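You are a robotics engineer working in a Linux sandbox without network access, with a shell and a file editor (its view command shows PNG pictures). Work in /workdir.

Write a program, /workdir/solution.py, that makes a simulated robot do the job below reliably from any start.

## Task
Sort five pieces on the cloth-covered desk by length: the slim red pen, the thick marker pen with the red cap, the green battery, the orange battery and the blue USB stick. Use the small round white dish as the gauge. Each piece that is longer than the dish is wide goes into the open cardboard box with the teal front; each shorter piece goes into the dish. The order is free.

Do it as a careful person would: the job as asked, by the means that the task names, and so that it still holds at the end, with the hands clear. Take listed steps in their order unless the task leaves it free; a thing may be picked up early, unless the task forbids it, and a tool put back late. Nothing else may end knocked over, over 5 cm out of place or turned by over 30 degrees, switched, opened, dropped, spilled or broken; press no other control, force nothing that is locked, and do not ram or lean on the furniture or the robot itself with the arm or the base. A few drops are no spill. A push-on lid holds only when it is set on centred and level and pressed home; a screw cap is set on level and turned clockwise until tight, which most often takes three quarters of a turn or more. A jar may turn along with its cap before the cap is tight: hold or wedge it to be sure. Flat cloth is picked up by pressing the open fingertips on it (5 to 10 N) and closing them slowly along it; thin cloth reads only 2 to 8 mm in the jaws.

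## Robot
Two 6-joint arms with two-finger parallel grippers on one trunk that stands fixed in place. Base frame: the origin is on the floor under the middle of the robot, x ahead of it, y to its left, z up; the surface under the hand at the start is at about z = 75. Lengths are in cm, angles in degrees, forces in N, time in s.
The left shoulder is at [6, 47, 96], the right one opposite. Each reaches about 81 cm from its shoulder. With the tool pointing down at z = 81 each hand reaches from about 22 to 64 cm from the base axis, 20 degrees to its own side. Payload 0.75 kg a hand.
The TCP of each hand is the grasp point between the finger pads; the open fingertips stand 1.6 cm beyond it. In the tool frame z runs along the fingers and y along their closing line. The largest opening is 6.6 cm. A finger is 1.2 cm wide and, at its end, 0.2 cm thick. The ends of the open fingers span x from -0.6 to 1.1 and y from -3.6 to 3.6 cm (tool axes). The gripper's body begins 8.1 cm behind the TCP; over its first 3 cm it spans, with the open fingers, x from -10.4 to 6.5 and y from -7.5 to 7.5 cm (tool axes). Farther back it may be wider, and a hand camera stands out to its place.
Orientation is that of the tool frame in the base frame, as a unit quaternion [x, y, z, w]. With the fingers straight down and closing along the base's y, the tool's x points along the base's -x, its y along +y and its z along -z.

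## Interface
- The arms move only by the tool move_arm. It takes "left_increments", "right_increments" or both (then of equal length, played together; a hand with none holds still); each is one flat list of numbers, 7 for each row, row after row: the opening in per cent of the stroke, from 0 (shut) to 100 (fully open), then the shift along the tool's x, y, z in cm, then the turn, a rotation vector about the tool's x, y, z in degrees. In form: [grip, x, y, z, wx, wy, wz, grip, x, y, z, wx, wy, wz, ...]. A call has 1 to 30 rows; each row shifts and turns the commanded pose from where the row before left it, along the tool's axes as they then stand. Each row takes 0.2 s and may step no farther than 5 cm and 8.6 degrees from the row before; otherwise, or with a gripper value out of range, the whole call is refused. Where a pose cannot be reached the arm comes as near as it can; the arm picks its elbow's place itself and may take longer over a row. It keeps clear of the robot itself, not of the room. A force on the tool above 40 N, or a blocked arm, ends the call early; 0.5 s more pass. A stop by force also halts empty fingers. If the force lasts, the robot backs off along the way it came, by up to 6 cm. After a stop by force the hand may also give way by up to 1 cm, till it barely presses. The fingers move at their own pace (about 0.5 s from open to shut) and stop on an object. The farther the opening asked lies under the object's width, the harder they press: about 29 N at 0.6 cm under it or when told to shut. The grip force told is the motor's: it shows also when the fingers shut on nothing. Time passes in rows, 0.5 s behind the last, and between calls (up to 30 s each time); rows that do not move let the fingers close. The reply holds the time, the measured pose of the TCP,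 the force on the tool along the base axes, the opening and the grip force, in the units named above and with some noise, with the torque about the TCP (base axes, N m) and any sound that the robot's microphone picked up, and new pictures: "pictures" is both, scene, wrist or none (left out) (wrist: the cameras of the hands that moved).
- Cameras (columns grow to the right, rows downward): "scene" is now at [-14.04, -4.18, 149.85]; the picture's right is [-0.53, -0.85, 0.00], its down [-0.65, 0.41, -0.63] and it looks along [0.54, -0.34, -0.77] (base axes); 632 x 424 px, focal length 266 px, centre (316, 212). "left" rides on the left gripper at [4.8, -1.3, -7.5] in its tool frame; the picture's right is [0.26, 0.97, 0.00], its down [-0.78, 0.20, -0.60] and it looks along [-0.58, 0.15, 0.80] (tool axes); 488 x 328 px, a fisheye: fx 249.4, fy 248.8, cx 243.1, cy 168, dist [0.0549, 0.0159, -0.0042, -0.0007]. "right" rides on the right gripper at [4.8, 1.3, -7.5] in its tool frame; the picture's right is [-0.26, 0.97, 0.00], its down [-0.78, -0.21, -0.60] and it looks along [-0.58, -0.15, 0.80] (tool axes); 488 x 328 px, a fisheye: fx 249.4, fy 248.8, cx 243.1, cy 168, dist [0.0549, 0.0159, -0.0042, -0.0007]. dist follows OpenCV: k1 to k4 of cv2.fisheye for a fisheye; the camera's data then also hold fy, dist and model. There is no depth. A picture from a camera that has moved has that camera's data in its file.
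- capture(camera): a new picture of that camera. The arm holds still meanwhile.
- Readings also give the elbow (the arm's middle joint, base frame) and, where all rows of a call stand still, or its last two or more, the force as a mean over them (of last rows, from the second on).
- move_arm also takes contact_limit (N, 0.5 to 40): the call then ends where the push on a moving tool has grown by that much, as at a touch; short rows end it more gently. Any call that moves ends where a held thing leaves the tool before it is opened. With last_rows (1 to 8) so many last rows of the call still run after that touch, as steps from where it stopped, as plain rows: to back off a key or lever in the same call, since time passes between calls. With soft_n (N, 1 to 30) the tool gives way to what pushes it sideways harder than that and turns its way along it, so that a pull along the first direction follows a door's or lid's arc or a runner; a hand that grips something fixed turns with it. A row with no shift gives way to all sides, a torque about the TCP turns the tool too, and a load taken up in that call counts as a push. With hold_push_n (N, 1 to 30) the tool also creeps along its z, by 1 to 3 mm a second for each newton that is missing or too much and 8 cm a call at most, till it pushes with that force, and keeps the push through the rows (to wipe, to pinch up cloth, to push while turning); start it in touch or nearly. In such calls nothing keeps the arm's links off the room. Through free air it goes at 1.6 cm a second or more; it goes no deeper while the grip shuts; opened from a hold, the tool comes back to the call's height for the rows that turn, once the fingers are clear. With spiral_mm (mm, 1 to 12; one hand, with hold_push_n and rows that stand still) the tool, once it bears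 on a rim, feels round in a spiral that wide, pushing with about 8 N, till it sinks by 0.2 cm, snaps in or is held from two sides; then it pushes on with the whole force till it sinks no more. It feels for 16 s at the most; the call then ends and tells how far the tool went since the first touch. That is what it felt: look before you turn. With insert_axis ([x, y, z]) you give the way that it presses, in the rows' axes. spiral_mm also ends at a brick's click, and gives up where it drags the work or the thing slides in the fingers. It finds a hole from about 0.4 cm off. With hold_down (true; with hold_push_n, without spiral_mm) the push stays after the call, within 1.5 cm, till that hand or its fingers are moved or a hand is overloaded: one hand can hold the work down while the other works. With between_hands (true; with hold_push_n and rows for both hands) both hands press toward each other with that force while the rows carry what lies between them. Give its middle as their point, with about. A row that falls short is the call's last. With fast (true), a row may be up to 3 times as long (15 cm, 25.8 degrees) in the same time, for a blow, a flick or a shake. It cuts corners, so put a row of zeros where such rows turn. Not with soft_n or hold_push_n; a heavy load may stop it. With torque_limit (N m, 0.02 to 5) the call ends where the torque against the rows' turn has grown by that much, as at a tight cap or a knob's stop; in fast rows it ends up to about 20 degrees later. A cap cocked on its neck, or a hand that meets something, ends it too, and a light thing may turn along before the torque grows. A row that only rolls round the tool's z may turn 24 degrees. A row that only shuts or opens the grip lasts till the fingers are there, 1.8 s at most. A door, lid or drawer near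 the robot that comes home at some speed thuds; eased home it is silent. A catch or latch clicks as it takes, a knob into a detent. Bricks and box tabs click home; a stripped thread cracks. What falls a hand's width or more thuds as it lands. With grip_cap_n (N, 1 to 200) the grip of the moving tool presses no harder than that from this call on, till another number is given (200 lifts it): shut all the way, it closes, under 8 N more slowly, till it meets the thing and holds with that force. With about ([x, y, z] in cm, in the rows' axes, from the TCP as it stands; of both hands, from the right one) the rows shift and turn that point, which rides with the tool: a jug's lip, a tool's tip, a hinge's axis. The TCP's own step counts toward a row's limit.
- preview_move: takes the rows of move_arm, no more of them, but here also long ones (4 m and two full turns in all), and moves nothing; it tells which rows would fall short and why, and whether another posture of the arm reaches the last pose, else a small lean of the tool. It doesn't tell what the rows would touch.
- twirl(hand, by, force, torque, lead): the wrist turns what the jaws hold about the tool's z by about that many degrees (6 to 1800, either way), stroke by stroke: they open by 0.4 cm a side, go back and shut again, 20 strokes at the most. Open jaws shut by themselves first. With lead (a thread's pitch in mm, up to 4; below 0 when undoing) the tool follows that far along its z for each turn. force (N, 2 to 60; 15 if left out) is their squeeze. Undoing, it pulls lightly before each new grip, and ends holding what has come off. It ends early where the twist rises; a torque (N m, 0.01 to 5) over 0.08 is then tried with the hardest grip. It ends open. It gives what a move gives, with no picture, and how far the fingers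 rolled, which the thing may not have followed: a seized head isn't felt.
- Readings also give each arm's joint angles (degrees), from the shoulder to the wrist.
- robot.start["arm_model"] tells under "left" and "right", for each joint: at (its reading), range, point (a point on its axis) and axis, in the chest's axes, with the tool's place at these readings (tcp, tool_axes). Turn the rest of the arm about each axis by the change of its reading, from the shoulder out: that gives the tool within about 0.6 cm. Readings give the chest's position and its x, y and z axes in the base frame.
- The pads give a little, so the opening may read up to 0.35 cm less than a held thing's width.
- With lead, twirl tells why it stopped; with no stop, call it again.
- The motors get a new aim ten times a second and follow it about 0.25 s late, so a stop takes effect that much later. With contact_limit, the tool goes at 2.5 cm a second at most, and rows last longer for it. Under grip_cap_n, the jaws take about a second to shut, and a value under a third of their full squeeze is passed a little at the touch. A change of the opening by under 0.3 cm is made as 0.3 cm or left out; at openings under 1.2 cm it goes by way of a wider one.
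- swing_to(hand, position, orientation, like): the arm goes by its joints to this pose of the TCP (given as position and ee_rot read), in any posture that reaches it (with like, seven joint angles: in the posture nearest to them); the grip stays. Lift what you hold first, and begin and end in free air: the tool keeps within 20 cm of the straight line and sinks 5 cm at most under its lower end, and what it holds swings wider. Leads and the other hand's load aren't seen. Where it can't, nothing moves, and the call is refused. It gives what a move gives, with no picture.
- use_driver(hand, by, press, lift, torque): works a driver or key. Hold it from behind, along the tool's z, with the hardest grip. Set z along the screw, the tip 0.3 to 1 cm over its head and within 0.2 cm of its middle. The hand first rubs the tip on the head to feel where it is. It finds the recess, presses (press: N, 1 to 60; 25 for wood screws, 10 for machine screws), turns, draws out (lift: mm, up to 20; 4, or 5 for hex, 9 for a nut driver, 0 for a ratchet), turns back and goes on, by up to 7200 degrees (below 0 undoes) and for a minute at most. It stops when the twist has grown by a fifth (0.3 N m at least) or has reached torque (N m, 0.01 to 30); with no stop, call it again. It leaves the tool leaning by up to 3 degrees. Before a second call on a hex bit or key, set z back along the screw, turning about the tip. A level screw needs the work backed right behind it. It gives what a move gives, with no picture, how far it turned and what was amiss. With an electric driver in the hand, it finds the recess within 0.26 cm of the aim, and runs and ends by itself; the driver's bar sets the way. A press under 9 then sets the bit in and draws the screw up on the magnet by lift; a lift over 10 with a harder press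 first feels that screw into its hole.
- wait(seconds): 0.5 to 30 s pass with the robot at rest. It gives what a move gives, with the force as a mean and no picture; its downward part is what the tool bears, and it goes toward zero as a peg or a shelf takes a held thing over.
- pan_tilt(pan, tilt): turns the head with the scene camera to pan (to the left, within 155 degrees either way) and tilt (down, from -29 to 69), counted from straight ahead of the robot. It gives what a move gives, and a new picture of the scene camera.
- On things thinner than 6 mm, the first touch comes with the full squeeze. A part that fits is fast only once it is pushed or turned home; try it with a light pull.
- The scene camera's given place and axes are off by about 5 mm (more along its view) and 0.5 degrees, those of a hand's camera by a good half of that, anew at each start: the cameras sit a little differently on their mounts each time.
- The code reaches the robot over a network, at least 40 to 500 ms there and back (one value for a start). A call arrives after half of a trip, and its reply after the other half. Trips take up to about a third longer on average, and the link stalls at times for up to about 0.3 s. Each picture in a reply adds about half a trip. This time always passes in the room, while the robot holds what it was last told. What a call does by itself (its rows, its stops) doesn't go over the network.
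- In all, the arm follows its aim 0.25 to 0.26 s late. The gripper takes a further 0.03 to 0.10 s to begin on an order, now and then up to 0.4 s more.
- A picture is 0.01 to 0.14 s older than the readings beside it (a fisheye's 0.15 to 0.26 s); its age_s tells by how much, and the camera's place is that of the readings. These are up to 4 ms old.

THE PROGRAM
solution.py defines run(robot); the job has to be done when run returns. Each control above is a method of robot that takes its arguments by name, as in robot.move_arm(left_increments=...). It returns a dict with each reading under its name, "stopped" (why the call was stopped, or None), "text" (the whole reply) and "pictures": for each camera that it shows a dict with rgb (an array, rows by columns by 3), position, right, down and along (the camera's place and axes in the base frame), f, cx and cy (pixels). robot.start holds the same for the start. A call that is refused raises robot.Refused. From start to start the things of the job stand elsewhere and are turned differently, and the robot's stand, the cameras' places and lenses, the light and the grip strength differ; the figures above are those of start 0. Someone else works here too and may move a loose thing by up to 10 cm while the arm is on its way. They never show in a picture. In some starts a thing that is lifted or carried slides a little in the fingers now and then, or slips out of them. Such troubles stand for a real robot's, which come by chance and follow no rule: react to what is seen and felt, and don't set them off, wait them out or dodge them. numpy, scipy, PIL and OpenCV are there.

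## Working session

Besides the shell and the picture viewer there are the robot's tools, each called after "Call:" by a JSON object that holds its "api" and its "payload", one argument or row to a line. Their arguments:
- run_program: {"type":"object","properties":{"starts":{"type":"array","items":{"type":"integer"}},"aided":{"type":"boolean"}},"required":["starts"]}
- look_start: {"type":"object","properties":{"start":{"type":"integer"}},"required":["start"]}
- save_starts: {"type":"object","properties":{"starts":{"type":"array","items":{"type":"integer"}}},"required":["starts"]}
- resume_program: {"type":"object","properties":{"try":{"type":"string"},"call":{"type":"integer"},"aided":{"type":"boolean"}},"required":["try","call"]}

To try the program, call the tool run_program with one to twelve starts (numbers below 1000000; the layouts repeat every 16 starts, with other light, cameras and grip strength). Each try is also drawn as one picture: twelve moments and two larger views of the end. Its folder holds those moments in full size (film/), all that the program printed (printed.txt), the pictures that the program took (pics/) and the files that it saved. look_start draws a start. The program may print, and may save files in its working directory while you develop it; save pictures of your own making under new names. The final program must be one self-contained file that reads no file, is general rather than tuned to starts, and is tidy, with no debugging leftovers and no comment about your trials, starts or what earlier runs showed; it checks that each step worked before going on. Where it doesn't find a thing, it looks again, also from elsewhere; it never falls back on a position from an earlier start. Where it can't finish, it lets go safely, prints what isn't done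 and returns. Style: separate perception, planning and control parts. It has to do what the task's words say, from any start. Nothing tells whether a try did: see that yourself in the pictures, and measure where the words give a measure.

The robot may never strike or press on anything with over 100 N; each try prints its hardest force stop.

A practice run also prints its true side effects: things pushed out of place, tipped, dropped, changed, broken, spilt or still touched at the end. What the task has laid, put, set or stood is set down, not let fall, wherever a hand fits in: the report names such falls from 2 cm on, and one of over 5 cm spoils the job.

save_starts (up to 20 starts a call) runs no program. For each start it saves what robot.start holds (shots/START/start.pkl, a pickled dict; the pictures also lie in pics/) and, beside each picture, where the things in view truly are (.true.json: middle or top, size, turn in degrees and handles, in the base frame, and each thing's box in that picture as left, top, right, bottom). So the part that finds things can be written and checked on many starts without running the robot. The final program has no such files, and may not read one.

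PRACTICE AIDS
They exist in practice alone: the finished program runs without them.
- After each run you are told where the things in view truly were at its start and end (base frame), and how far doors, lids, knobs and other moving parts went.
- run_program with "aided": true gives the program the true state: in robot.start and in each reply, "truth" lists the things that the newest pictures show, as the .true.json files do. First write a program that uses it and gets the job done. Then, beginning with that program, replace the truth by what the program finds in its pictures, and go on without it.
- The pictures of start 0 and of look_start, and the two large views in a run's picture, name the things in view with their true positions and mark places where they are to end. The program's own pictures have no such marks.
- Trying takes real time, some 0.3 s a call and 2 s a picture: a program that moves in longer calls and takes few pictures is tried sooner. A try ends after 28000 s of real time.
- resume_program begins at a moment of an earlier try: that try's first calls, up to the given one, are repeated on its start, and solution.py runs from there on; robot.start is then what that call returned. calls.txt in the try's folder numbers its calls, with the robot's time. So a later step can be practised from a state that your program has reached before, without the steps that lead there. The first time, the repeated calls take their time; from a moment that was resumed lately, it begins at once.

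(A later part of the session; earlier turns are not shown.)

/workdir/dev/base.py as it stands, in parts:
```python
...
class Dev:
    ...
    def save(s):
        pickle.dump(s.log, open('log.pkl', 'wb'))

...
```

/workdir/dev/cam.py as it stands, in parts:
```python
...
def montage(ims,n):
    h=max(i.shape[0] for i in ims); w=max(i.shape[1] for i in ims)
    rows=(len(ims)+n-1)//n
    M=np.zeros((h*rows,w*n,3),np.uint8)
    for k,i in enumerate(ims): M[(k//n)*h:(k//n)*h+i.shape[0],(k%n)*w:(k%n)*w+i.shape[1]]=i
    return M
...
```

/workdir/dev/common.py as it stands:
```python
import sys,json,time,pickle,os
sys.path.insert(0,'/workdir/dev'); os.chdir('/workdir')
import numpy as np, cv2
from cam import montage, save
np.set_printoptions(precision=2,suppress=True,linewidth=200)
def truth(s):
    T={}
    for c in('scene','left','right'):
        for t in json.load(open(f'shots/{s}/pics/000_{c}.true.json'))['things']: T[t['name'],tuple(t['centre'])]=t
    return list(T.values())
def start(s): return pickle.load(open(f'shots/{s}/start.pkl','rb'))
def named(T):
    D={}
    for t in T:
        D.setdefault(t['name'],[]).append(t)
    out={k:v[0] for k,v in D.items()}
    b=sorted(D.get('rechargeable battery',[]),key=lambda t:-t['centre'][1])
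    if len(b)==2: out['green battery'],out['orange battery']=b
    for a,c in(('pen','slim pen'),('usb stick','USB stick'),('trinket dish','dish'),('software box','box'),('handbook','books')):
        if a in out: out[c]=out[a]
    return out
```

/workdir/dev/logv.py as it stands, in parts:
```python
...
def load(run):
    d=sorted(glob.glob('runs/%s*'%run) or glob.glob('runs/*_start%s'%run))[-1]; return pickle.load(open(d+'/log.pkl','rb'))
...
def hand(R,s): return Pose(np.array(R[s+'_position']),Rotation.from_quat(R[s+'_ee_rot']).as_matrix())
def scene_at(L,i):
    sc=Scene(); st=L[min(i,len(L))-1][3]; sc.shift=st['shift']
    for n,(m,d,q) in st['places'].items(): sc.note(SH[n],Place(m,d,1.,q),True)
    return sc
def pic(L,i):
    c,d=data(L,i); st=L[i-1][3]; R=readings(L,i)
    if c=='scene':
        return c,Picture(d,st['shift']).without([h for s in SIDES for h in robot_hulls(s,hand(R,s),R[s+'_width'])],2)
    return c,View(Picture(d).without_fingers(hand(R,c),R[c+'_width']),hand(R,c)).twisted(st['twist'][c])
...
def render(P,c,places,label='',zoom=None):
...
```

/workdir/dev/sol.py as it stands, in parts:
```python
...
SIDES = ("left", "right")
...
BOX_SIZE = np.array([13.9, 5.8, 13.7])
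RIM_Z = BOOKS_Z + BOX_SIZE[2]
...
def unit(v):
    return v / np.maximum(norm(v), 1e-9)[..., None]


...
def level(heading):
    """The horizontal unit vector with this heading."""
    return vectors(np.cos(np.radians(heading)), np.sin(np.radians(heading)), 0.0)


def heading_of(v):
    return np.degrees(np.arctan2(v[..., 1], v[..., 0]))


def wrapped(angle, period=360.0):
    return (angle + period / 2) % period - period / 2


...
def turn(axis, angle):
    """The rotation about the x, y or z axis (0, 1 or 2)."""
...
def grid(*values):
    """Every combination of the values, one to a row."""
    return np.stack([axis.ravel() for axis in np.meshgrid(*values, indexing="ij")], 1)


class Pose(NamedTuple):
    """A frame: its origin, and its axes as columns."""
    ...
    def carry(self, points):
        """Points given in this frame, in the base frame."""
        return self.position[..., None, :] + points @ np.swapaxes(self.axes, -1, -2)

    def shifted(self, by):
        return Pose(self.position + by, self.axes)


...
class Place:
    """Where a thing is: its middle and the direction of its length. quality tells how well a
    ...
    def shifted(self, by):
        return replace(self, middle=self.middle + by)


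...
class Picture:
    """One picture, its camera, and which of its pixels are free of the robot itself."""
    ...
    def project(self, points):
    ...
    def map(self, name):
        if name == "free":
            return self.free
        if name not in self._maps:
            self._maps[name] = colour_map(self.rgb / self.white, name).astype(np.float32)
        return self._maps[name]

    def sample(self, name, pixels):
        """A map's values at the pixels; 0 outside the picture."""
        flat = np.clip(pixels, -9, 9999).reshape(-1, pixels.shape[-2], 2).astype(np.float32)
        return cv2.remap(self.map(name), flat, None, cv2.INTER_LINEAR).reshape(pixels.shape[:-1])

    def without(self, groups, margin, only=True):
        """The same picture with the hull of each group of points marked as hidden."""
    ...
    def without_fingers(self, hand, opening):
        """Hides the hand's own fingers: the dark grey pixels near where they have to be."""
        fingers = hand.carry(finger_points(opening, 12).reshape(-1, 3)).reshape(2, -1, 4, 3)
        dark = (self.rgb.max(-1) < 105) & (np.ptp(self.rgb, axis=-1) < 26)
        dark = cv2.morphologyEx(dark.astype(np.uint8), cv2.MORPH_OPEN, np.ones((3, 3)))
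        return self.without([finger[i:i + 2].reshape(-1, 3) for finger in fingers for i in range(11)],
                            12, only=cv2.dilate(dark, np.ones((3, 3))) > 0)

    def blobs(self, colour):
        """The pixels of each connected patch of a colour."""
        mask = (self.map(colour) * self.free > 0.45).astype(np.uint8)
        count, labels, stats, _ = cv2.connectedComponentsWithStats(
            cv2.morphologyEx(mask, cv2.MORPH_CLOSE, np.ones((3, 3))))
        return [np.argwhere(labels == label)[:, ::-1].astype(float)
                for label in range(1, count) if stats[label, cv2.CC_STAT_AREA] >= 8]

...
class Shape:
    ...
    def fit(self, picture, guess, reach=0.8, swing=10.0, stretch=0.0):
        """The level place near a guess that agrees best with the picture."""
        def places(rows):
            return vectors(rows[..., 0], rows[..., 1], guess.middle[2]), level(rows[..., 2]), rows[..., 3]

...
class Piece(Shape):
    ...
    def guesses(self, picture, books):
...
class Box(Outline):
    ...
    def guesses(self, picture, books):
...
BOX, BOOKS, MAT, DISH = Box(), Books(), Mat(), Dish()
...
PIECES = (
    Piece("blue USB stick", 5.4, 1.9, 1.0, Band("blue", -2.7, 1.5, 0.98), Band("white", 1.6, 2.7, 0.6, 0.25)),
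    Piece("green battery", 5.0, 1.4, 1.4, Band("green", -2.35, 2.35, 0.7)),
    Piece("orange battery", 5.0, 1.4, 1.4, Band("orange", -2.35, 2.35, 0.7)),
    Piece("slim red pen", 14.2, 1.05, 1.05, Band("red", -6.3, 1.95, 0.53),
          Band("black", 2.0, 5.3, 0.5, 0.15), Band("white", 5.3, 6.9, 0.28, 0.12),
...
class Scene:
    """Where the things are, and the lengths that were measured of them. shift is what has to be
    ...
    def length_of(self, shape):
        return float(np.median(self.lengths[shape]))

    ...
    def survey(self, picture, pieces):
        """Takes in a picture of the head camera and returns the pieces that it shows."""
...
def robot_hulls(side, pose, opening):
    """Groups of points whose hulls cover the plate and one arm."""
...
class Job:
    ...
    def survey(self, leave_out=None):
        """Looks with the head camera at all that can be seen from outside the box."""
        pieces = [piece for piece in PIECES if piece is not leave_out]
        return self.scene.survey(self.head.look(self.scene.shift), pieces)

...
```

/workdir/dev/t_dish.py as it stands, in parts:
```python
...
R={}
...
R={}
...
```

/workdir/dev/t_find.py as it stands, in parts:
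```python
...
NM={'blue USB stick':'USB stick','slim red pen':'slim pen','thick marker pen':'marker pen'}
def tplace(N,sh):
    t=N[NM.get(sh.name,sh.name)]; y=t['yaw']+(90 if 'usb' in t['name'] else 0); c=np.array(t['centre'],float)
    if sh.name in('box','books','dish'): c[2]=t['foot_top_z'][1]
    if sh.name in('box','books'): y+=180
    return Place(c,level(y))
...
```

View /workdir/v/m.png

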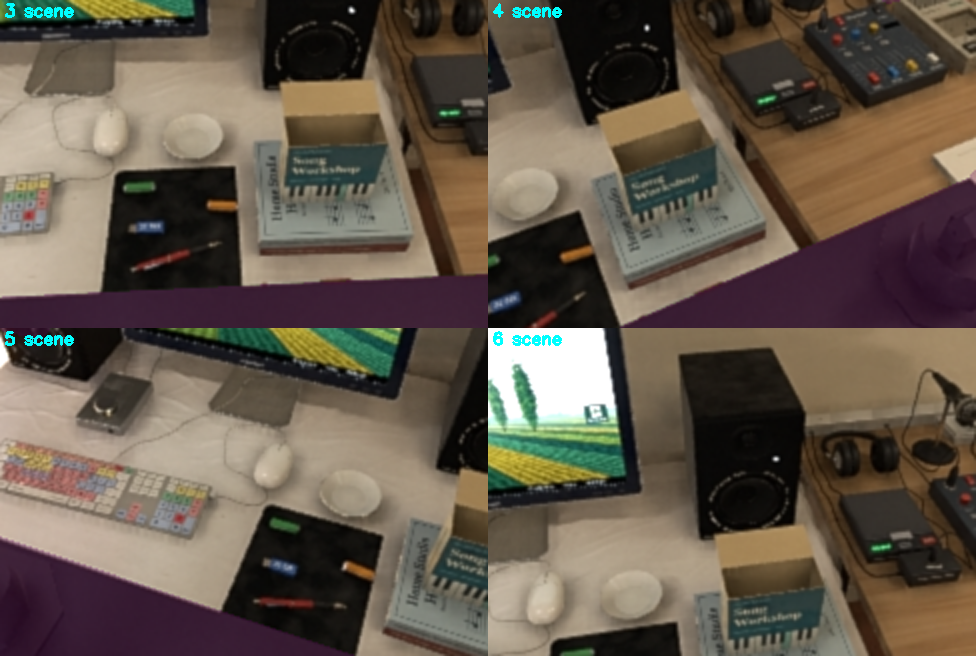

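```bash
cd /workdir; cat > dev/t_box.py <<'EOF'
from logv import *
def stats(P,true):
    fr=Pose(true,turn(2,90.0)); x,y=BOX_SIZE[:2]/2
    px=P.project(fr.carry(grid(np.linspace(-6,6,25),y,np.linspace(-7,-.7,12))))
    im=P.rgb/P.white; v=im[np.rint(px[:,1]).astype(int),np.rint(px[:,0]).astype(int)]
    r,g,b=v.T; top=v.max(1); ch=top-v.min(1); sat=ch/(top+.06); hue=np.degrees(np.arctan2(np.sqrt(3)*(g-b),2*r-g-b))%360
    k=sat>=np.median(sat)
    return np.median(hue[k]),np.median(sat[k]),np.median(ch[k]),np.median(P.sample('teal',px)[k])
if __name__=='__main__':
    L=load('239')
    for i in (3,4,5,6):
        c,P=pic(L,i); t=np.array([35.7,-16.1,RIM_Z])
        print(i,np.round(stats(P,t),2),[len(b) for b in P.blobs('teal')],len(BOX.guesses(P,None)),BOX.fit(P,Place(t,level(90.))))
    for d in sorted(glob.glob('runs/01[1237]_*')):
        L=pickle.load(open(d+'/log.pkl','rb'))
        if len(L)<10: continue
        i=[j+1 for j,e in enumerate(L) if e[0]=='pan_tilt'][0]
        c,P=pic(L,i); b=scene_at(L,i+2).places[BOX]
        print(d[-3:],np.round(stats(P,b.middle),2),round(b.quality,2),np.round(P.white))
EOF
python dev/t_box.py; cat dev/t_find.py | head -50; ls shots | wc -l
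```

```text
3 [192.7    0.36   0.15   0.41] [8, 13, 18, 535, 15, 176, 204] 75 Place(middle=array([ 35.43, -14.74,  93.7 ]), direction=array([0.04, 1.  , 0.  ]), scale=array(1.), quality=np.float64(0.29310576264541954), seen=np.float64(1.0))
4 [191.59   0.36   0.16   0.44] [18, 22, 27, 191, 13, 928, 10, 205, 14] 75 Place(middle=array([ 35.66, -15.11,  93.7 ]), direction=array([0.03, 1.  , 0.  ]), scale=array(1.), quality=np.float64(0.2954739061120893), seen=np.float64(1.0))
5 [189.14   0.34   0.12   0.34] [343, 14, 15, 115, 256] 75 Place(middle=array([ 35.47, -15.37,  93.7 ]), direction=array([-0.05,  1.  ,  0.  ]), scale=array(1.), quality=np.float64(0.259563092702383), seen=np.float64(1.0))
6 [194.26   0.39   0.17   0.51] [19, 17, 13, 15, 9, 24, 218, 577, 76, 237] 75 Place(middle=array([ 35.57, -14.96,  93.7 ]), direction=array([0.04, 1.  , 0.  ]), scale=array(1.), quality=np.float64(0.34127639197851367), seen=np.float64(1.0))
129 [199.14   0.58   0.39   1.  ] 0.86 [192. 179. 155.]
130 [199.38   0.57   0.4    1.  ] 0.85 [208. 183. 154.]
133 [196.98   0.62   0.4    1.  ] 0.93 [163. 151. 138.]
134 [197.06   0.58   0.35   1.  ] 0.91 [206. 180. 152.]
137 [196.66   0.61   0.37   1.  ] 0.97 [186. 173. 152.]
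140 [197.37   0.6    0.42   1.  ] 0.95 [195. 179. 154.]
128 [196.95   0.55   0.3    1.  ] 0.94 [204. 187. 164.]
131 [196.84   0.58   0.32   1.  ] 0.92 [194. 180. 161.]
132 [196.75   0.52   0.28   1.  ] 0.79 [185. 172. 150.]
135 [195.93   0.58   0.36   1.  ] 0.97 [201. 177. 148.]
136 [198.28   0.52   0.34   1.  ] 0.79 [204. 182. 157.]
138 [194.87   0.44   0.21   0.78] 0.63 [194. 177. 158.]
139 [197.88   0.55   0.35   1.  ] 0.89 [198. 178. 154.]
141 [195.5    0.58   0.37   1.  ] 0.8 [219. 194. 160.]
142 [194.04   0.48   0.18   0.9 ] 0.77 [216. 199. 173.]
143 [196.61   0.55   0.32   1.  ] 0.83 [219. 187. 155.]
144 [198.01   0.58   0.42   1.  ] 0.9 [213. 185. 157.]
145 [198.45   0.59   0.38   1.  ] 0.93 [176. 161. 141.]
146 [195.01   0.49   0.23   0.96] 0.73 [185. 176. 168.]
147 [197.56   0.58   0.39   1.  ] 0.94 [173. 150. 131.]
150 [195.3    0.58   0.36   1.  ] 0.95 [214. 182. 150.]
153 [198.65   0.58   0.4    1.  ] 0.9 [203. 179. 155.]
160 [194.49   0.51   0.33   1.  ] 0.84 [196. 165. 139.]
161 [195.86   0.54   0.3    1.  ] 0.85 [186. 170. 152.]
191 [198.19   0.56   0.38   1.  ] 0.88 [181. 167. 145.]
207 [196.39   0.54   0.33   1.  ] 0.88 [200. 166. 138.]
223 [197.47   0.6    0.4    1.  ] 0.94 [188. 167. 141.]
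255 [199.54   0.55   0.34   1.  ] 0.86 [171. 152. 130.]
271 [196.63   0.56   0.35   1.  ] 0.88 [197. 175. 153.]
from common import *
import sol
from sol import *
NM={'blue USB stick':'USB stick','slim red pen':'slim pen','thick marker pen':'marker pen'}
def tplace(N,sh):
    t=N[NM.get(sh.name,sh.name)]; y=t['yaw']+(90 if 'usb' in t['name'] else 0); c=np.array(t['centre'],float)
    if sh.name in('box','books','dish'): c[2]=t['foot_top_z'][1]
    if sh.name in('box','books'): y+=180
    return Place(c,level(y))
def hide_plate(P):
    P.free=P.without([grid([0,PLATE_FRONT],[-60,60],[PLATE_FOOT,PLATE_TOP])],2).free
if __name__=='__main__':
  Q={}
  for s in range(56):
    st=start(s); N=named(truth(s)); P=Picture(st['pictures']['scene']); hide_plate(P)
    t0=time.time(); F={}
    F[BOX]=BOX.find(P); 
    if F[BOX] is None: print(s,'no box'); continue
    F[BOOKS]=BOOKS.under(P,F[BOX]); F[DISH]=DISH.find(P,F[BOOKS])
    for p in PIECES: F[p]=p.find(P,F[BOOKS],allowed=lambda m:in_work_area(m) and m[1]>F[BOOKS].middle[1]-17)
    E={sh:f.middle-tplace(N,sh).middle for sh,f in F.items() if f is not None and (NM.get(sh.name,sh.name) in N)}
    m=np.median(list(E.values()),0); o=''
    for sh,f in F.items():
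        if sh not in E: o+=' | %s MISSING'%sh.name; continue
        e=(E[sh]-m)[:2]; dy=wrapped(heading_of(f.direction)-heading_of(tplace(N,sh).direction),180 if 'batt' in sh.name else 360)*(sh is not DISH)
        sc=sh.fit(P,f,.3,3,.1).scale
        if norm(e)>1 or abs(dy)>12 or f.quality<sh.good_enough+.08: o+=' | %s %s %.0f q%.2f'%(sh.name,e,dy,f.quality)
        if norm(e)<2: Q.setdefault(sh.name,[]).append([*e,dy,f.quality,sc])
    if o: print(s,m[:2],o)
  print(time.time()-t0)
  for k,v in Q.items(): v=np.array(v); print(k,len(v),'mean',v.mean(0),'sd',v.std(0),'qmin %.2f'%v[:,3].min())
56
```

```bash
cd /workdir; cat dev/t_surv.py; cat dev/common.py; du -sh shots; df -h . | tail -1
```

```text
from logv import *
L=load(sys.argv[1]); sc=Scene(); last={}
for i in range(3,len(L)+1):
    if 'scene' in (L[i-1][2].get('pictures') or {}):
        c,d=data(L,i); R=readings(L,i)
        P=Picture(d).without([h for s in SIDES for h in robot_hulls(s,hand(R,s),R[s+'_width'])],2)
        t=time.time(); sh=sc.survey(P,PIECES); o=''
        for k,p in sc.places.items():
            if k not in last or norm(p.middle-last[k].middle)>0.5: o+=' | %s %s q%.2f s%.2f'%(k.name[:6],p.middle[:2].round(1),p.quality,p.seen)
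        last=dict(sc.places); print(i,'%.1fs'%(time.time()-t),''.join(p.name[0] for p in sh),o)
import sys,json,time,pickle,os
sys.path.insert(0,'/workdir/dev'); os.chdir('/workdir')
import numpy as np, cv2
from cam import montage, save
np.set_printoptions(precision=2,suppress=True,linewidth=200)
def truth(s):
    T={}
    for c in('scene','left','right'):
        for t in json.load(open(f'shots/{s}/pics/000_{c}.true.json'))['things']: T[t['name'],tuple(t['centre'])]=t
    return list(T.values())
def start(s): return pickle.load(open(f'shots/{s}/start.pkl','rb'))
def named(T):
    D={}
    for t in T:
        D.setdefault(t['name'],[]).append(t)
    out={k:v[0] for k,v in D.items()}
    b=sorted(D.get('rechargeable battery',[]),key=lambda t:-t['centre'][1])
    if len(b)==2: out['green battery'],out['orange battery']=b
    for a,c in(('pen','slim pen'),('usb stick','USB stick'),('trinket dish','dish'),('software box','box'),('handbook','books')):
        if a in out: out[c]=out[a]
    return out
143M	shots
/dev/vda        252G  3.8G   78G   5% /
```

Call:
{"api": "save_starts", "payload": {
  "starts": [239,300,301,302,303,304,305,306,307,308,309,310,311,312,313,314,315,316,317,318]
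}}

```text
shots/239: start.pkl, pics/000_scene.true.json, pics/000_right.true.json, pics/000_left.true.json
shots/300: start.pkl, pics/000_scene.true.json, pics/000_right.true.json, pics/000_left.true.json
shots/301: start.pkl, pics/000_scene.true.json, pics/000_right.true.json, pics/000_left.true.json
shots/302: start.pkl, pics/000_scene.true.json, pics/000_right.true.json, pics/000_left.true.json
shots/303: start.pkl, pics/000_scene.true.json, pics/000_right.true.json, pics/000_left.true.json
shots/304: start.pkl, pics/000_scene.true.json, pics/000_right.true.json, pics/000_left.true.json
shots/305: start.pkl, pics/000_scene.true.json, pics/000_right.true.json, pics/000_left.true.json
shots/306: start.pkl, pics/000_scene.true.json, pics/000_right.true.json, pics/000_left.true.json
shots/307: start.pkl, pics/000_scene.true.json, pics/000_right.true.json, pics/000_left.true.json
shots/308: start.pkl, pics/000_scene.true.json, pics/000_right.true.json, pics/000_left.true.json
shots/309: start.pkl, pics/000_scene.true.json, pics/000_right.true.json, pics/000_left.true.json
shots/310: start.pkl, pics/000_scene.true.json, pics/000_right.true.json, pics/000_left.true.json
shots/311: start.pkl, pics/000_scene.true.json, pics/000_right.true.json, pics/000_left.true.json
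shots/312: start.pkl, pics/000_scene.true.json, pics/000_right.true.json, pics/000_left.true.json
shots/313: start.pkl, pics/000_scene.true.json, pics/000_right.true.json, pics/000_left.true.json
shots/314: start.pkl, pics/000_scene.true.json, pics/000_right.true.json, pics/000_left.true.json
shots/315: start.pkl, pics/000_scene.true.json, pics/000_right.true.json, pics/000_left.true.json
shots/316: start.pkl, pics/000_scene.true.json, pics/000_right.true.json, pics/000_left.true.json
shots/317: start.pkl, pics/000_scene.true.json, pics/000_right.true.json, pics/000_left.true.json
shots/318: start.pkl, pics/000_scene.true.json, pics/000_right.true.json, pics/000_left.true.json
```

Call:
{"api": "save_starts", "payload": {
  "starts": [319,320,321,322,323,324,325,326,327,328,329,330,331,332,333,334,335,336,337,338]
}}

```text
shots/319: start.pkl, pics/000_scene.true.json, pics/000_right.true.json, pics/000_left.true.json
shots/320: start.pkl, pics/000_scene.true.json, pics/000_right.true.json, pics/000_left.true.json
shots/321: start.pkl, pics/000_scene.true.json, pics/000_right.true.json, pics/000_left.true.json
shots/322: start.pkl, pics/000_scene.true.json, pics/000_right.true.json, pics/000_left.true.json
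shots/323: start.pkl, pics/000_scene.true.json, pics/000_right.true.json, pics/000_left.true.json
shots/324: start.pkl, pics/000_scene.true.json, pics/000_right.true.json, pics/000_left.true.json
shots/325: start.pkl, pics/000_scene.true.json, pics/000_right.true.json, pics/000_left.true.json
shots/326: start.pkl, pics/000_scene.true.json, pics/000_right.true.json, pics/000_left.true.json
shots/327: start.pkl, pics/000_scene.true.json, pics/000_right.true.json, pics/000_left.true.json
shots/328: start.pkl, pics/000_scene.true.json, pics/000_right.true.json, pics/000_left.true.json
shots/329: start.pkl, pics/000_scene.true.json, pics/000_right.true.json, pics/000_left.true.json
shots/330: start.pkl, pics/000_scene.true.json, pics/000_right.true.json, pics/000_left.true.json
shots/331: start.pkl, pics/000_scene.true.json, pics/000_right.true.json, pics/000_left.true.json
shots/332: start.pkl, pics/000_scene.true.json, pics/000_right.true.json, pics/000_left.true.json
shots/333: start.pkl, pics/000_scene.true.json, pics/000_right.true.json, pics/000_left.true.json
shots/334: start.pkl, pics/000_scene.true.json, pics/000_right.true.json, pics/000_left.true.json
shots/335: start.pkl, pics/000_scene.true.json, pics/000_right.true.json, pics/000_left.true.json
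shots/336: start.pkl, pics/000_scene.true.json, pics/000_right.true.json, pics/000_left.true.json
shots/337: start.pkl, pics/000_scene.true.json, pics/000_right.true.json, pics/000_left.true.json
shots/338: start.pkl, pics/000_scene.true.json, pics/000_right.true.json, pics/000_left.true.json
```

Call:
{"api": "save_starts", "payload": {
  "starts": [339,340,341,342,343,344,345,346,347,348,349,350,351,352,353,354,355,356,357,358]
}}

```text
shots/339: start.pkl, pics/000_scene.true.json, pics/000_right.true.json, pics/000_left.true.json
shots/340: start.pkl, pics/000_scene.true.json, pics/000_right.true.json, pics/000_left.true.json
shots/341: start.pkl, pics/000_scene.true.json, pics/000_right.true.json, pics/000_left.true.json
shots/342: start.pkl, pics/000_scene.true.json, pics/000_right.true.json, pics/000_left.true.json
shots/343: start.pkl, pics/000_scene.true.json, pics/000_right.true.json, pics/000_left.true.json
shots/344: start.pkl, pics/000_scene.true.json, pics/000_right.true.json, pics/000_left.true.json
shots/345: start.pkl, pics/000_scene.true.json, pics/000_right.true.json, pics/000_left.true.json
shots/346: start.pkl, pics/000_scene.true.json, pics/000_right.true.json, pics/000_left.true.json
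shots/347: start.pkl, pics/000_scene.true.json, pics/000_right.true.json, pics/000_left.true.json
shots/348: start.pkl, pics/000_scene.true.json, pics/000_right.true.json, pics/000_left.true.json
shots/349: start.pkl, pics/000_scene.true.json, pics/000_right.true.json, pics/000_left.true.json
shots/350: start.pkl, pics/000_scene.true.json, pics/000_right.true.json, pics/000_left.true.json
shots/351: start.pkl, pics/000_scene.true.json, pics/000_right.true.json, pics/000_left.true.json
shots/352: start.pkl, pics/000_scene.true.json, pics/000_right.true.json, pics/000_left.true.json
shots/353: start.pkl, pics/000_scene.true.json, pics/000_right.true.json, pics/000_left.true.json
shots/354: start.pkl, pics/000_scene.true.json, pics/000_right.true.json, pics/000_left.true.json
shots/355: start.pkl, pics/000_scene.true.json, pics/000_right.true.json, pics/000_left.true.json
shots/356: start.pkl, pics/000_scene.true.json, pics/000_right.true.json, pics/000_left.true.json
shots/357: start.pkl, pics/000_scene.true.json, pics/000_right.true.json, pics/000_left.true.json
shots/358: start.pkl, pics/000_scene.true.json, pics/000_right.true.json, pics/000_left.true.json
```

Call:
{"api": "save_starts", "payload": {
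  "starts": [359,360,361,362,363,364,365,366,367,368,369,370,371,372,373,374,375,376,377,378]
}}

```text
shots/359: start.pkl, pics/000_scene.true.json, pics/000_right.true.json, pics/000_left.true.json
shots/360: start.pkl, pics/000_scene.true.json, pics/000_right.true.json, pics/000_left.true.json
shots/361: start.pkl, pics/000_scene.true.json, pics/000_right.true.json, pics/000_left.true.json
shots/362: start.pkl, pics/000_scene.true.json, pics/000_right.true.json, pics/000_left.true.json
shots/363: start.pkl, pics/000_scene.true.json, pics/000_right.true.json, pics/000_left.true.json
shots/364: start.pkl, pics/000_scene.true.json, pics/000_right.true.json, pics/000_left.true.json
shots/365: start.pkl, pics/000_scene.true.json, pics/000_right.true.json, pics/000_left.true.json
shots/366: start.pkl, pics/000_scene.true.json, pics/000_right.true.json, pics/000_left.true.json
shots/367: start.pkl, pics/000_scene.true.json, pics/000_right.true.json, pics/000_left.true.json
shots/368: start.pkl, pics/000_scene.true.json, pics/000_right.true.json, pics/000_left.true.json
shots/369: start.pkl, pics/000_scene.true.json, pics/000_right.true.json, pics/000_left.true.json
shots/370: start.pkl, pics/000_scene.true.json, pics/000_right.true.json, pics/000_left.true.json
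shots/371: start.pkl, pics/000_scene.true.json, pics/000_right.true.json, pics/000_left.true.json
shots/372: start.pkl, pics/000_scene.true.json, pics/000_right.true.json, pics/000_left.true.json
shots/373: start.pkl, pics/000_scene.true.json, pics/000_right.true.json, pics/000_left.true.json
shots/374: start.pkl, pics/000_scene.true.json, pics/000_right.true.json, pics/000_left.true.json
shots/375: start.pkl, pics/000_scene.true.json, pics/000_right.true.json, pics/000_left.true.json
shots/376: start.pkl, pics/000_scene.true.json, pics/000_right.true.json, pics/000_left.true.json
shots/377: start.pkl, pics/000_scene.true.json, pics/000_right.true.json, pics/000_left.true.json
shots/378: start.pkl, pics/000_scene.true.json, pics/000_right.true.json, pics/000_left.true.json
```

Call:
{"api": "save_starts", "payload": {
  "starts": [379,380,381,382,383,384,385,386,387,388,389,390,391,392,393,394,395,396,397,398]
}}

```text
shots/379: start.pkl, pics/000_scene.true.json, pics/000_right.true.json, pics/000_left.true.json
shots/380: start.pkl, pics/000_scene.true.json, pics/000_right.true.json, pics/000_left.true.json
shots/381: start.pkl, pics/000_scene.true.json, pics/000_right.true.json, pics/000_left.true.json
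shots/382: start.pkl, pics/000_scene.true.json, pics/000_right.true.json, pics/000_left.true.json
shots/383: start.pkl, pics/000_scene.true.json, pics/000_right.true.json, pics/000_left.true.json
shots/384: start.pkl, pics/000_scene.true.json, pics/000_right.true.json, pics/000_left.true.json
shots/385: start.pkl, pics/000_scene.true.json, pics/000_right.true.json, pics/000_left.true.json
shots/386: start.pkl, pics/000_scene.true.json, pics/000_right.true.json, pics/000_left.true.json
shots/387: start.pkl, pics/000_scene.true.json, pics/000_right.true.json, pics/000_left.true.json
shots/388: start.pkl, pics/000_scene.true.json, pics/000_right.true.json, pics/000_left.true.json
shots/389: start.pkl, pics/000_scene.true.json, pics/000_right.true.json, pics/000_left.true.json
shots/390: start.pkl, pics/000_scene.true.json, pics/000_right.true.json, pics/000_left.true.json
shots/391: start.pkl, pics/000_scene.true.json, pics/000_right.true.json, pics/000_left.true.json
shots/392: start.pkl, pics/000_scene.true.json, pics/000_right.true.json, pics/000_left.true.json
shots/393: start.pkl, pics/000_scene.true.json, pics/000_right.true.json, pics/000_left.true.json
shots/394: start.pkl, pics/000_scene.true.json, pics/000_right.true.json, pics/000_left.true.json
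shots/395: start.pkl, pics/000_scene.true.json, pics/000_right.true.json, pics/000_left.true.json
shots/396: start.pkl, pics/000_scene.true.json, pics/000_right.true.json, pics/000_left.true.json
shots/397: start.pkl, pics/000_scene.true.json, pics/000_right.true.json, pics/000_left.true.json
shots/398: start.pkl, pics/000_scene.true.json, pics/000_right.true.json, pics/000_left.true.json
```

Call:
{"api": "save_starts", "payload": {
  "starts": [399,400,401,402,403,404,405,406,407,408,409,410,411,412,413,414,415,416,417,418]
}}

```text
shots/399: start.pkl, pics/000_scene.true.json, pics/000_right.true.json, pics/000_left.true.json
shots/400: start.pkl, pics/000_scene.true.json, pics/000_right.true.json, pics/000_left.true.json
shots/401: start.pkl, pics/000_scene.true.json, pics/000_right.true.json, pics/000_left.true.json
shots/402: start.pkl, pics/000_scene.true.json, pics/000_right.true.json, pics/000_left.true.json
shots/403: start.pkl, pics/000_scene.true.json, pics/000_right.true.json, pics/000_left.true.json
shots/404: start.pkl, pics/000_scene.true.json, pics/000_right.true.json, pics/000_left.true.json
shots/405: start.pkl, pics/000_scene.true.json, pics/000_right.true.json, pics/000_left.true.json
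shots/406: start.pkl, pics/000_scene.true.json, pics/000_right.true.json, pics/000_left.true.json
shots/407: start.pkl, pics/000_scene.true.json, pics/000_right.true.json, pics/000_left.true.json
shots/408: start.pkl, pics/000_scene.true.json, pics/000_right.true.json, pics/000_left.true.json
shots/409: start.pkl, pics/000_scene.true.json, pics/000_right.true.json, pics/000_left.true.json
shots/410: start.pkl, pics/000_scene.true.json, pics/000_right.true.json, pics/000_left.true.json
shots/411: start.pkl, pics/000_scene.true.json, pics/000_right.true.json, pics/000_left.true.json
shots/412: start.pkl, pics/000_scene.true.json, pics/000_right.true.json, pics/000_left.true.json
shots/413: start.pkl, pics/000_scene.true.json, pics/000_right.true.json, pics/000_left.true.json
shots/414: start.pkl, pics/000_scene.true.json, pics/000_right.true.json, pics/000_left.true.json
shots/415: start.pkl, pics/000_scene.true.json, pics/000_right.true.json, pics/000_left.true.json
shots/416: start.pkl, pics/000_scene.true.json, pics/000_right.true.json, pics/000_left.true.json
shots/417: start.pkl, pics/000_scene.true.json, pics/000_right.true.json, pics/000_left.true.json
shots/418: start.pkl, pics/000_scene.true.json, pics/000_right.true.json, pics/000_left.true.json
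```

Call:
{"api": "save_starts", "payload": {
  "starts": [419,420,421,422,423,424,425,426,427,428,429,430,431,432,433,434,435,436,437,438]
}}

```text
shots/419: start.pkl, pics/000_scene.true.json, pics/000_right.true.json, pics/000_left.true.json
shots/420: start.pkl, pics/000_scene.true.json, pics/000_right.true.json, pics/000_left.true.json
shots/421: start.pkl, pics/000_scene.true.json, pics/000_right.true.json, pics/000_left.true.json
shots/422: start.pkl, pics/000_scene.true.json, pics/000_right.true.json, pics/000_left.true.json
shots/423: start.pkl, pics/000_scene.true.json, pics/000_right.true.json, pics/000_left.true.json
shots/424: start.pkl, pics/000_scene.true.json, pics/000_right.true.json, pics/000_left.true.json
shots/425: start.pkl, pics/000_scene.true.json, pics/000_right.true.json, pics/000_left.true.json
shots/426: start.pkl, pics/000_scene.true.json, pics/000_right.true.json, pics/000_left.true.json
shots/427: start.pkl, pics/000_scene.true.json, pics/000_right.true.json, pics/000_left.true.json
shots/428: start.pkl, pics/000_scene.true.json, pics/000_right.true.json, pics/000_left.true.json
shots/429: start.pkl, pics/000_scene.true.json, pics/000_right.true.json, pics/000_left.true.json
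shots/430: start.pkl, pics/000_scene.true.json, pics/000_right.true.json, pics/000_left.true.json
shots/431: start.pkl, pics/000_scene.true.json, pics/000_right.true.json, pics/000_left.true.json
shots/432: start.pkl, pics/000_scene.true.json, pics/000_right.true.json, pics/000_left.true.json
shots/433: start.pkl, pics/000_scene.true.json, pics/000_right.true.json, pics/000_left.true.json
shots/434: start.pkl, pics/000_scene.true.json, pics/000_right.true.json, pics/000_left.true.json
shots/435: start.pkl, pics/000_scene.true.json, pics/000_right.true.json, pics/000_left.true.json
shots/436: start.pkl, pics/000_scene.true.json, pics/000_right.true.json, pics/000_left.true.json
shots/437: start.pkl, pics/000_scene.true.json, pics/000_right.true.json, pics/000_left.true.json
shots/438: start.pkl, pics/000_scene.true.json, pics/000_right.true.json, pics/000_left.true.json
```

```bash
cd /workdir; cat > dev/t_all.py <<'EOF'
"""Scene.survey on every saved start picture, against the truth"""
from logv import *
from multiprocessing import Pool
from t_box import stats
ALL=sorted(int(x) for x in os.listdir('shots'))
def head(s):
    st=start(s)
    return Picture(st['pictures']['scene']).without([h for k in SIDES for h in robot_hulls(k,hand(st,k),st[k+'_width'])],2)
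TR={}
def true(s):
    k=s%16
    if k not in TR:
        N={}
        for j in (k+48 if k<8 else k,k+32,k+16,k): 
            M=named(truth(j)); N.update(M)
        N['mat']=N['mouse mat']; TR[k]={sh:tplace(N,sh) for sh in (BOX,BOOKS,MAT,DISH,*PIECES) if NM.get(sh.name,sh.name) in N}
    return TR[k]
def one(s):
    P=head(s); T=true(s); S=Scene(); S.survey(P,PIECES)
    E={sh:(f.middle-T[sh].middle)[:2] for sh,f in S.places.items() if sh in T}
    m=np.median(list(E.values()),0) if E else np.zeros(2); out={}
    for sh,t in T.items():
        f=S.places.get(sh); j=sh.fit(P,t.shifted(np.r_[m,0]),.5,4.)
        dy=0 if f is None or sh is DISH else wrapped(heading_of(f.direction)-heading_of(t.direction),180 if 'batt' in sh.name or sh is MAT else 360)
        out[sh.name]=(f is not None,*(E[sh]-m if f else (0,0)),dy,f.quality if f else 0,j.quality,j.seen,S.length_of(sh) if sh in S.lengths else 0)
    return s,out,stats(P,T[BOX].middle+np.r_[m,0])
if __name__=='__main__':
    with Pool(2) as p: R=p.map(one,[int(a) for a in sys.argv[1:]] or ALL)
    pickle.dump(R,open('v/all.pkl','wb'))
    for s,o,b in R:
        t=''
        for k,(ok,ex,ey,dy,q,qj,seen,l) in o.items():
            if not ok and seen>.65: t+=' | %s MISS q%.2f s%.2f'%(k[:6],qj,seen)
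            if ok and (np.hypot(ex,ey)>1.6 or abs(dy)>20): t+=' | %s off %.1f %.1f %.0f q%.2f/%.2f s%.2f'%(k[:6],ex,ey,dy,q,qj,seen)
        if t: print(s,s%16,'sat%.2f'%b[1],t)
    for k in R[0][1]:
        A=np.array([o[k] for s,o,b in R if k in o and o[k][0]]); B=A[A[:,6]>.85]
        print('%-16s n%d e %s sd %s dy sd %.1f q%s len%s'%(k,len(A),A[:,1:3].mean(0),A[:,1:3].std(0),wrapped(A[:,3],180).std(),np.percentile(B[:,4],[0,2,10,50]) if len(B) else '',np.percentile(A[:,7],[0,2,50,98,100])))
    print('teal sat',np.percentile([b[1] for s,o,b in R],[0,1,3,10,50,100]),'hue',np.percentile([b[0] for s,o,b in R],[0,1,50,99,100]))
EOF
time python dev/t_all.py
```

```text
9 9 sat0.46  | books MISS q0.69 s0.74 | mat MISS q0.92 s1.00 | dish MISS q0.68 s1.00 | blue U MISS q0.88 s1.00 | green  MISS q0.94 s1.00 | orange MISS q0.89 s1.00 | slim r MISS q0.87 s1.00 | thick  MISS q0.83 s1.00
13 13 sat0.57  | books MISS q0.95 s0.73 | mat MISS q0.95 s1.00 | dish MISS q0.67 s1.00 | blue U MISS q0.77 s1.00 | green  MISS q0.95 s1.00 | orange MISS q0.84 s1.00 | slim r MISS q0.81 s1.00 | thick  MISS q0.88 s1.00
25 9 sat0.60  | books MISS q0.92 s0.74 | mat MISS q0.89 s1.00 | dish MISS q0.61 s1.00 | blue U MISS q0.93 s1.00 | green  MISS q0.96 s1.00 | orange MISS q0.90 s1.00 | slim r MISS q0.86 s1.00 | thick  MISS q0.87 s1.00
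29 13 sat0.47  | books MISS q0.40 s0.69 | mat MISS q0.97 s1.00 | dish MISS q0.71 s1.00 | blue U MISS q0.83 s1.00 | green  MISS q0.89 s1.00 | orange MISS q0.87 s1.00 | slim r MISS q0.84 s1.00 | thick  MISS q0.80 s1.00
41 9 sat0.59  | books MISS q0.73 s0.73 | mat MISS q0.99 s1.00 | dish MISS q0.70 s1.00 | blue U MISS q0.95 s1.00 | green  MISS q0.96 s1.00 | orange MISS q0.93 s1.00 | slim r MISS q0.88 s1.00 | thick  MISS q0.88 s1.00
45 13 sat0.62  | books MISS q0.96 s0.78 | mat MISS q0.94 s0.95 | dish MISS q0.72 s1.00 | blue U MISS q0.94 s1.00 | green  MISS q0.93 s1.00 | orange MISS q0.94 s1.00 | slim r MISS q0.82 s1.00 | thick  MISS q0.83 s1.00
51 3 sat0.50  | slim r off 0.8 4.3 179 q0.81/0.77 s1.00
239 15 sat0.36  | box MISS q0.30 s1.00 | books MISS q0.48 s1.00 | mat MISS q0.89 s0.70 | dish MISS q0.67 s1.00 | blue U MISS q0.89 s1.00 | green  MISS q0.96 s1.00 | orange MISS q0.89 s1.00 | slim r MISS q0.82 s1.00
301 13 sat0.63  | books MISS q0.94 s0.79 | mat MISS q0.97 s1.00 | dish MISS q0.74 s0.66 | blue U MISS q0.92 s1.00 | green  MISS q0.95 s1.00 | orange MISS q0.93 s1.00 | slim r MISS q0.87 s1.00 | thick  MISS q0.85 s1.00
313 9 sat0.58  | books MISS q0.55 s0.83 | mat MISS q0.99 s1.00 | dish MISS q0.70 s1.00 | blue U MISS q0.70 s1.00 | green  MISS q0.97 s1.00 | orange MISS q0.95 s1.00 | slim r MISS q0.90 s1.00 | thick  MISS q0.82 s1.00
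317 13 sat0.63  | books MISS q0.86 s0.77 | mat MISS q0.97 s1.00 | dish MISS q0.70 s1.00 | blue U MISS q0.95 s1.00 | green  MISS q0.97 s1.00 | orange MISS q0.95 s1.00 | slim r MISS q0.88 s1.00 | thick  MISS q0.86 s1.00
319 15 sat0.50  | blue U MISS q0.46 s1.00 | slim r MISS q0.35 s1.00
329 9 sat0.56  | books MISS q0.66 s0.77 | mat MISS q1.00 s1.00 | dish MISS q0.75 s1.00 | blue U MISS q0.87 s1.00 | green  MISS q0.93 s1.00 | orange MISS q0.93 s1.00 | slim r MISS q0.90 s1.00 | thick  MISS q0.88 s1.00
333 13 sat0.57  | books MISS q0.70 s0.73 | mat MISS q0.87 s1.00 | dish MISS q0.71 s1.00 | blue U MISS q0.94 s1.00 | green  MISS q0.96 s1.00 | orange MISS q0.93 s1.00 | slim r MISS q0.84 s1.00 | thick  MISS q0.83 s1.00
345 9 sat0.57  | books MISS q0.87 s0.75 | mat MISS q0.80 s1.00 | dish MISS q0.76 s1.00 | blue U MISS q0.88 s1.00 | green  MISS q0.91 s1.00 | orange MISS q0.92 s1.00 | slim r MISS q0.76 s1.00 | thick  MISS q0.85 s1.00
349 13 sat0.58  | books MISS q0.84 s0.78 | mat MISS q0.95 s0.93 | dish MISS q0.86 s0.80 | blue U MISS q0.83 s1.00 | green  MISS q0.94 s1.00 | orange MISS q0.91 s1.00 | slim r MISS q0.83 s1.00 | thick  MISS q0.89 s1.00
361 9 sat0.57  | books MISS q0.87 s0.76 | mat MISS q0.91 s1.00 | dish MISS q0.68 s1.00 | blue U MISS q0.80 s1.00 | green  MISS q0.88 s1.00 | orange MISS q0.86 s1.00 | slim r MISS q0.84 s1.00 | thick  MISS q0.81 s1.00
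365 13 sat0.55  | books MISS q0.82 s0.74 | mat MISS q0.98 s1.00 | dish MISS q0.69 s1.00 | blue U MISS q0.69 s1.00 | green  MISS q0.98 s1.00 | orange MISS q0.86 s1.00 | slim r MISS q0.75 s1.00 | thick  MISS q0.87 s1.00
377 9 sat0.56  | books MISS q0.68 s0.77 | mat MISS q0.76 s1.00 | dish MISS q0.67 s1.00 | blue U MISS q0.91 s1.00 | green  MISS q0.95 s1.00 | orange MISS q0.92 s1.00 | slim r MISS q0.83 s1.00 | thick  MISS q0.86 s1.00
381 13 sat0.53  | books MISS q0.70 s0.75 | mat MISS q0.97 s1.00 | dish MISS q0.70 s1.00 | blue U MISS q0.96 s1.00 | green  MISS q0.97 s1.00 | orange MISS q0.95 s1.00 | slim r MISS q0.87 s1.00 | thick  MISS q0.88 s1.00
393 9 sat0.56  | books MISS q0.95 s0.75 | mat MISS q0.88 s1.00 | dish MISS q0.70 s1.00 | blue U MISS q0.89 s1.00 | green  MISS q0.93 s1.00 | orange MISS q0.85 s1.00 | slim r MISS q0.86 s1.00 | thick  MISS q0.88 s1.00
397 13 sat0.56  | books MISS q0.74 s0.77 | mat MISS q0.77 s1.00 | dish MISS q0.68 s1.00 | blue U MISS q0.79 s1.00 | green  MISS q0.94 s1.00 | orange MISS q0.91 s1.00 | slim r MISS q0.79 s1.00 | thick  MISS q0.81 s1.00
409 9 sat0.43  | books MISS q0.45 s0.72 | mat MISS q0.94 s1.00 | dish MISS q0.71 s1.00 | blue U MISS q0.78 s1.00 | green  MISS q0.84 s1.00 | orange MISS q0.87 s1.00 | slim r MISS q0.85 s1.00 | thick  MISS q0.79 s1.00
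413 13 sat0.55  | books MISS q0.68 s0.78 | mat MISS q0.80 s1.00 | dish MISS q0.69 s1.00 | blue U MISS q0.88 s1.00 | green  MISS q0.94 s1.00 | orange MISS q0.90 s1.00 | slim r MISS q0.82 s1.00 | thick  MISS q0.88 s1.00
425 9 sat0.61  | books MISS q0.93 s0.78 | mat MISS q0.94 s1.00 | dish MISS q0.72 s1.00 | blue U MISS q0.93 s1.00 | green  MISS q0.92 s1.00 | orange MISS q0.91 s1.00 | slim r MISS q0.82 s1.00 | thick  MISS q0.86 s1.00
429 13 sat0.63  | books MISS q0.90 s0.74 | mat MISS q0.97 s1.00 | dish MISS q0.74 s1.00 | blue U MISS q0.96 s1.00 | green  MISS q0.97 s1.00 | orange MISS q0.96 s1.00 | slim r MISS q0.87 s1.00 | thick  MISS q0.85 s1.00
437 5 sat0.49  | books off 0.4 -4.7 -1 q0.20/0.10 s0.82
box              n172 e [-0.35  0.14] sd [0.22 0.26] dy sd 1.3 q[0.48 0.56 0.71 0.87] len[0. 0. 0. 0. 0.]
books            n172 e [ 0.13 -0.01] sd [0.41 0.4 ] dy sd 0.8 q[0.37 0.41 0.49 0.73] len[0. 0. 0. 0. 0.]
mat              n172 e [-0.13 -0.09] sd [0.2  0.08] dy sd 0.5 q[0.6  0.7  0.77 0.92] len[0. 0. 0. 0. 0.]
dish             n172 e [0.07 0.05] sd [0.29 0.2 ] dy sd 0.0 q[0.58 0.61 0.65 0.71] len[ 9.91 10.32 10.84 11.42 11.59]
blue USB stick   n171 e [0.04 0.01] sd [0.1  0.11] dy sd 1.9 q[0.7  0.79 0.87 0.94] len[4.99 5.21 5.55 5.92 6.09]
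green battery    n172 e [0.06 0.05] sd [0.12 0.12] dy sd 2.7 q[0.68 0.84 0.93 0.96] len[4.32 4.46 5.01 5.31 5.47]
orange battery   n172 e [ 0.09 -0.02] sd [0.13 0.09] dy sd 3.6 q[0.75 0.83 0.86 0.91] len[4.05 4.15 4.76 5.25 5.39]
slim red pen     n171 e [0.04 0.01] sd [0.23 0.37] dy sd 1.1 q[0.66 0.74 0.79 0.86] len[12.12 12.78 13.93 14.93 15.29]
thick marker pen n160 e [-0.12 -0.  ] sd [0.19 0.22] dy sd 0.8 q[0.73 0.77 0.81 0.87] len[12.9  13.03 13.27 13.54 13.82]
teal sat [0.36 0.41 0.43 0.47 0.56 0.65] hue [189.9  192.26 196.62 200.27 201.47]
real	1m31.242s
user	2m51.876s
sys	0m3.615s
```

```bash
cd /workdir; cat > dev/t_show.py <<'EOF'
from t_all import *
ims=[]
for s in map(int,sys.argv[1:]):
    P=head(s); S=Scene(); S.survey(P,PIECES); pl=dict(S.places); pl.setdefault(MAT,true(s)[MAT]); print(s,P.white)
    ims.append(render(P,'scene',pl,str(s)))
save('v/m.png',montage(ims,2))
EOF
python dev/t_show.py 319 437 409 51
```

```text
319 [170.4  169.23 156.9 ]
437 [167.63 148.12 124.77]
409 [231.27 212.15 181.02]
51 [227.93 202.33 172.39]
```

View /workdir/v/m.png

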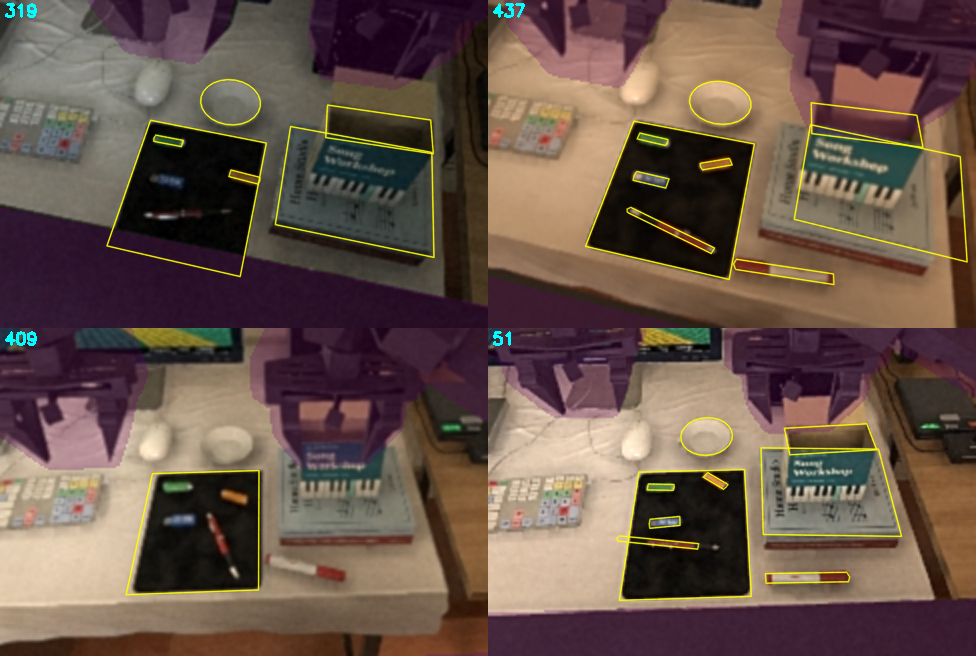

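```bash
cd /workdir; cat > dev/t_white.py <<'EOF'
"""white estimate against the colour of known cloth"""
from t_all import *
def cloth(P,s):
    T=true(s); m=T[MAT].middle
    pts=np.vstack([m+grid(np.arange(-12,-3,.7),np.arange(12.,20,.7),-.3),m+grid(np.arange(15,25,.7),np.arange(2.5,5,.7),-.3),m+grid(np.arange(-13,10,.7),[-11.6,-12.2],-.3)])
    px=P.project(pts); ok=(P.sample('free',px[None])[0]>.99)&(unit(pts-P.position)@P.axes[:,2]>.3)
    if ok.sum()<40: return None
    v=P.rgb[np.rint(px[ok,1]).astype(int),np.rint(px[ok,0]).astype(int)]
    v=v[v[:,1]>=np.median(v[:,1])]
    return np.median(v,0)
def row(P,s):
    c=cloth(P,s)
    return None if c is None else np.r_[np.log(c[[0,2]]/c[1]),c[1],np.log(P.white[[0,2]]/P.white[1])-np.log(c[[0,2]]/c[1]),P.white[1]/c[1]]
def one(s):
    st=start(s); o={'scene':row(head(s),s)}
    for k in SIDES: o[k]=row(Picture(st['pictures'][k]).without_fingers(hand(st,k),st[k+'_width']),s)
    return s,o
if __name__=='__main__':
    with Pool(2) as p: R=p.map(one,ALL)
    for k in ('scene','left','right'):
        A=np.array([np.r_[s,o[k]] for s,o in R if o[k] is not None and o[k][2]>55])
        print(k,len(A)); print(np.percentile(A[:,1:],[0,2,50,98,100],axis=0))
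        bad=A[(np.abs(A[:,4]-A[:,5])>.1)|(np.abs(np.log(A[:,6]))>.3)]
        print(len(bad)); print(bad[:8])
EOF
python dev/t_white.py
```

```text
scene 196
[[ -0.01  -0.28  99.82  -0.1   -0.06   0.69]
 [  0.03  -0.22 124.49  -0.03  -0.05   0.81]
 [  0.09  -0.14 160.18  -0.    -0.     1.03]
 [  0.16  -0.07 202.14   0.02   0.02   1.38]
 [  0.22   0.04 233.21   0.03   0.11   1.7 ]]
9
[[  3.     0.11  -0.19 122.56  -0.03   0.02   1.41]
 [309.     0.1   -0.19 145.09   0.    -0.02   1.38]
 [319.     0.03  -0.1   99.82  -0.03   0.02   1.7 ]
 [334.     0.08  -0.15 132.66   0.02  -0.01   1.46]
 [344.     0.04  -0.08 200.92   0.01  -0.02   0.74]
 [372.     0.11  -0.19 134.12  -0.03   0.02   1.44]
 [374.     0.07  -0.14 141.82  -0.     0.     1.38]
 [431.     0.1   -0.18 201.04  -0.01   0.01   0.69]]
left 196
[[  0.    -0.27  92.97  -0.04  -0.06   0.81]
 [  0.03  -0.22 124.05  -0.02  -0.02   0.88]
 [  0.1   -0.14 161.89  -0.01   0.01   1.03]
 [  0.17  -0.07 208.2    0.01   0.03   1.18]
 [  0.2   -0.04 233.64   0.04   0.06   1.23]]
1
[[320.     0.06  -0.13 201.97   0.04  -0.06   0.82]]
right 196
[[ -0.06  -0.23 123.41  -0.09  -0.11   0.71]
 [ -0.04  -0.2  139.32  -0.02  -0.08   0.74]
 [  0.09  -0.14 184.15   0.    -0.     0.88]
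 [  0.15  -0.05 240.17   0.09   0.04   1.13]
 [  0.26  -0.02 254.31   0.12   0.06   1.17]]
14
[[  0.     0.07  -0.08 164.84   0.05  -0.09   1.04]
 [  5.     0.    -0.02 210.45   0.08  -0.11   0.89]
 [  8.     0.26  -0.21 167.4   -0.09   0.06   0.72]
 [ 16.    -0.06  -0.02 139.79   0.12  -0.09   1.09]
 [ 32.     0.04  -0.09 129.17   0.06  -0.07   1.17]
 [ 48.     0.05  -0.13 123.41   0.05  -0.05   1.16]
 [ 53.     0.    -0.12 254.31   0.09  -0.05   0.78]
 [320.    -0.04  -0.07 146.83   0.11  -0.09   1.16]]
```

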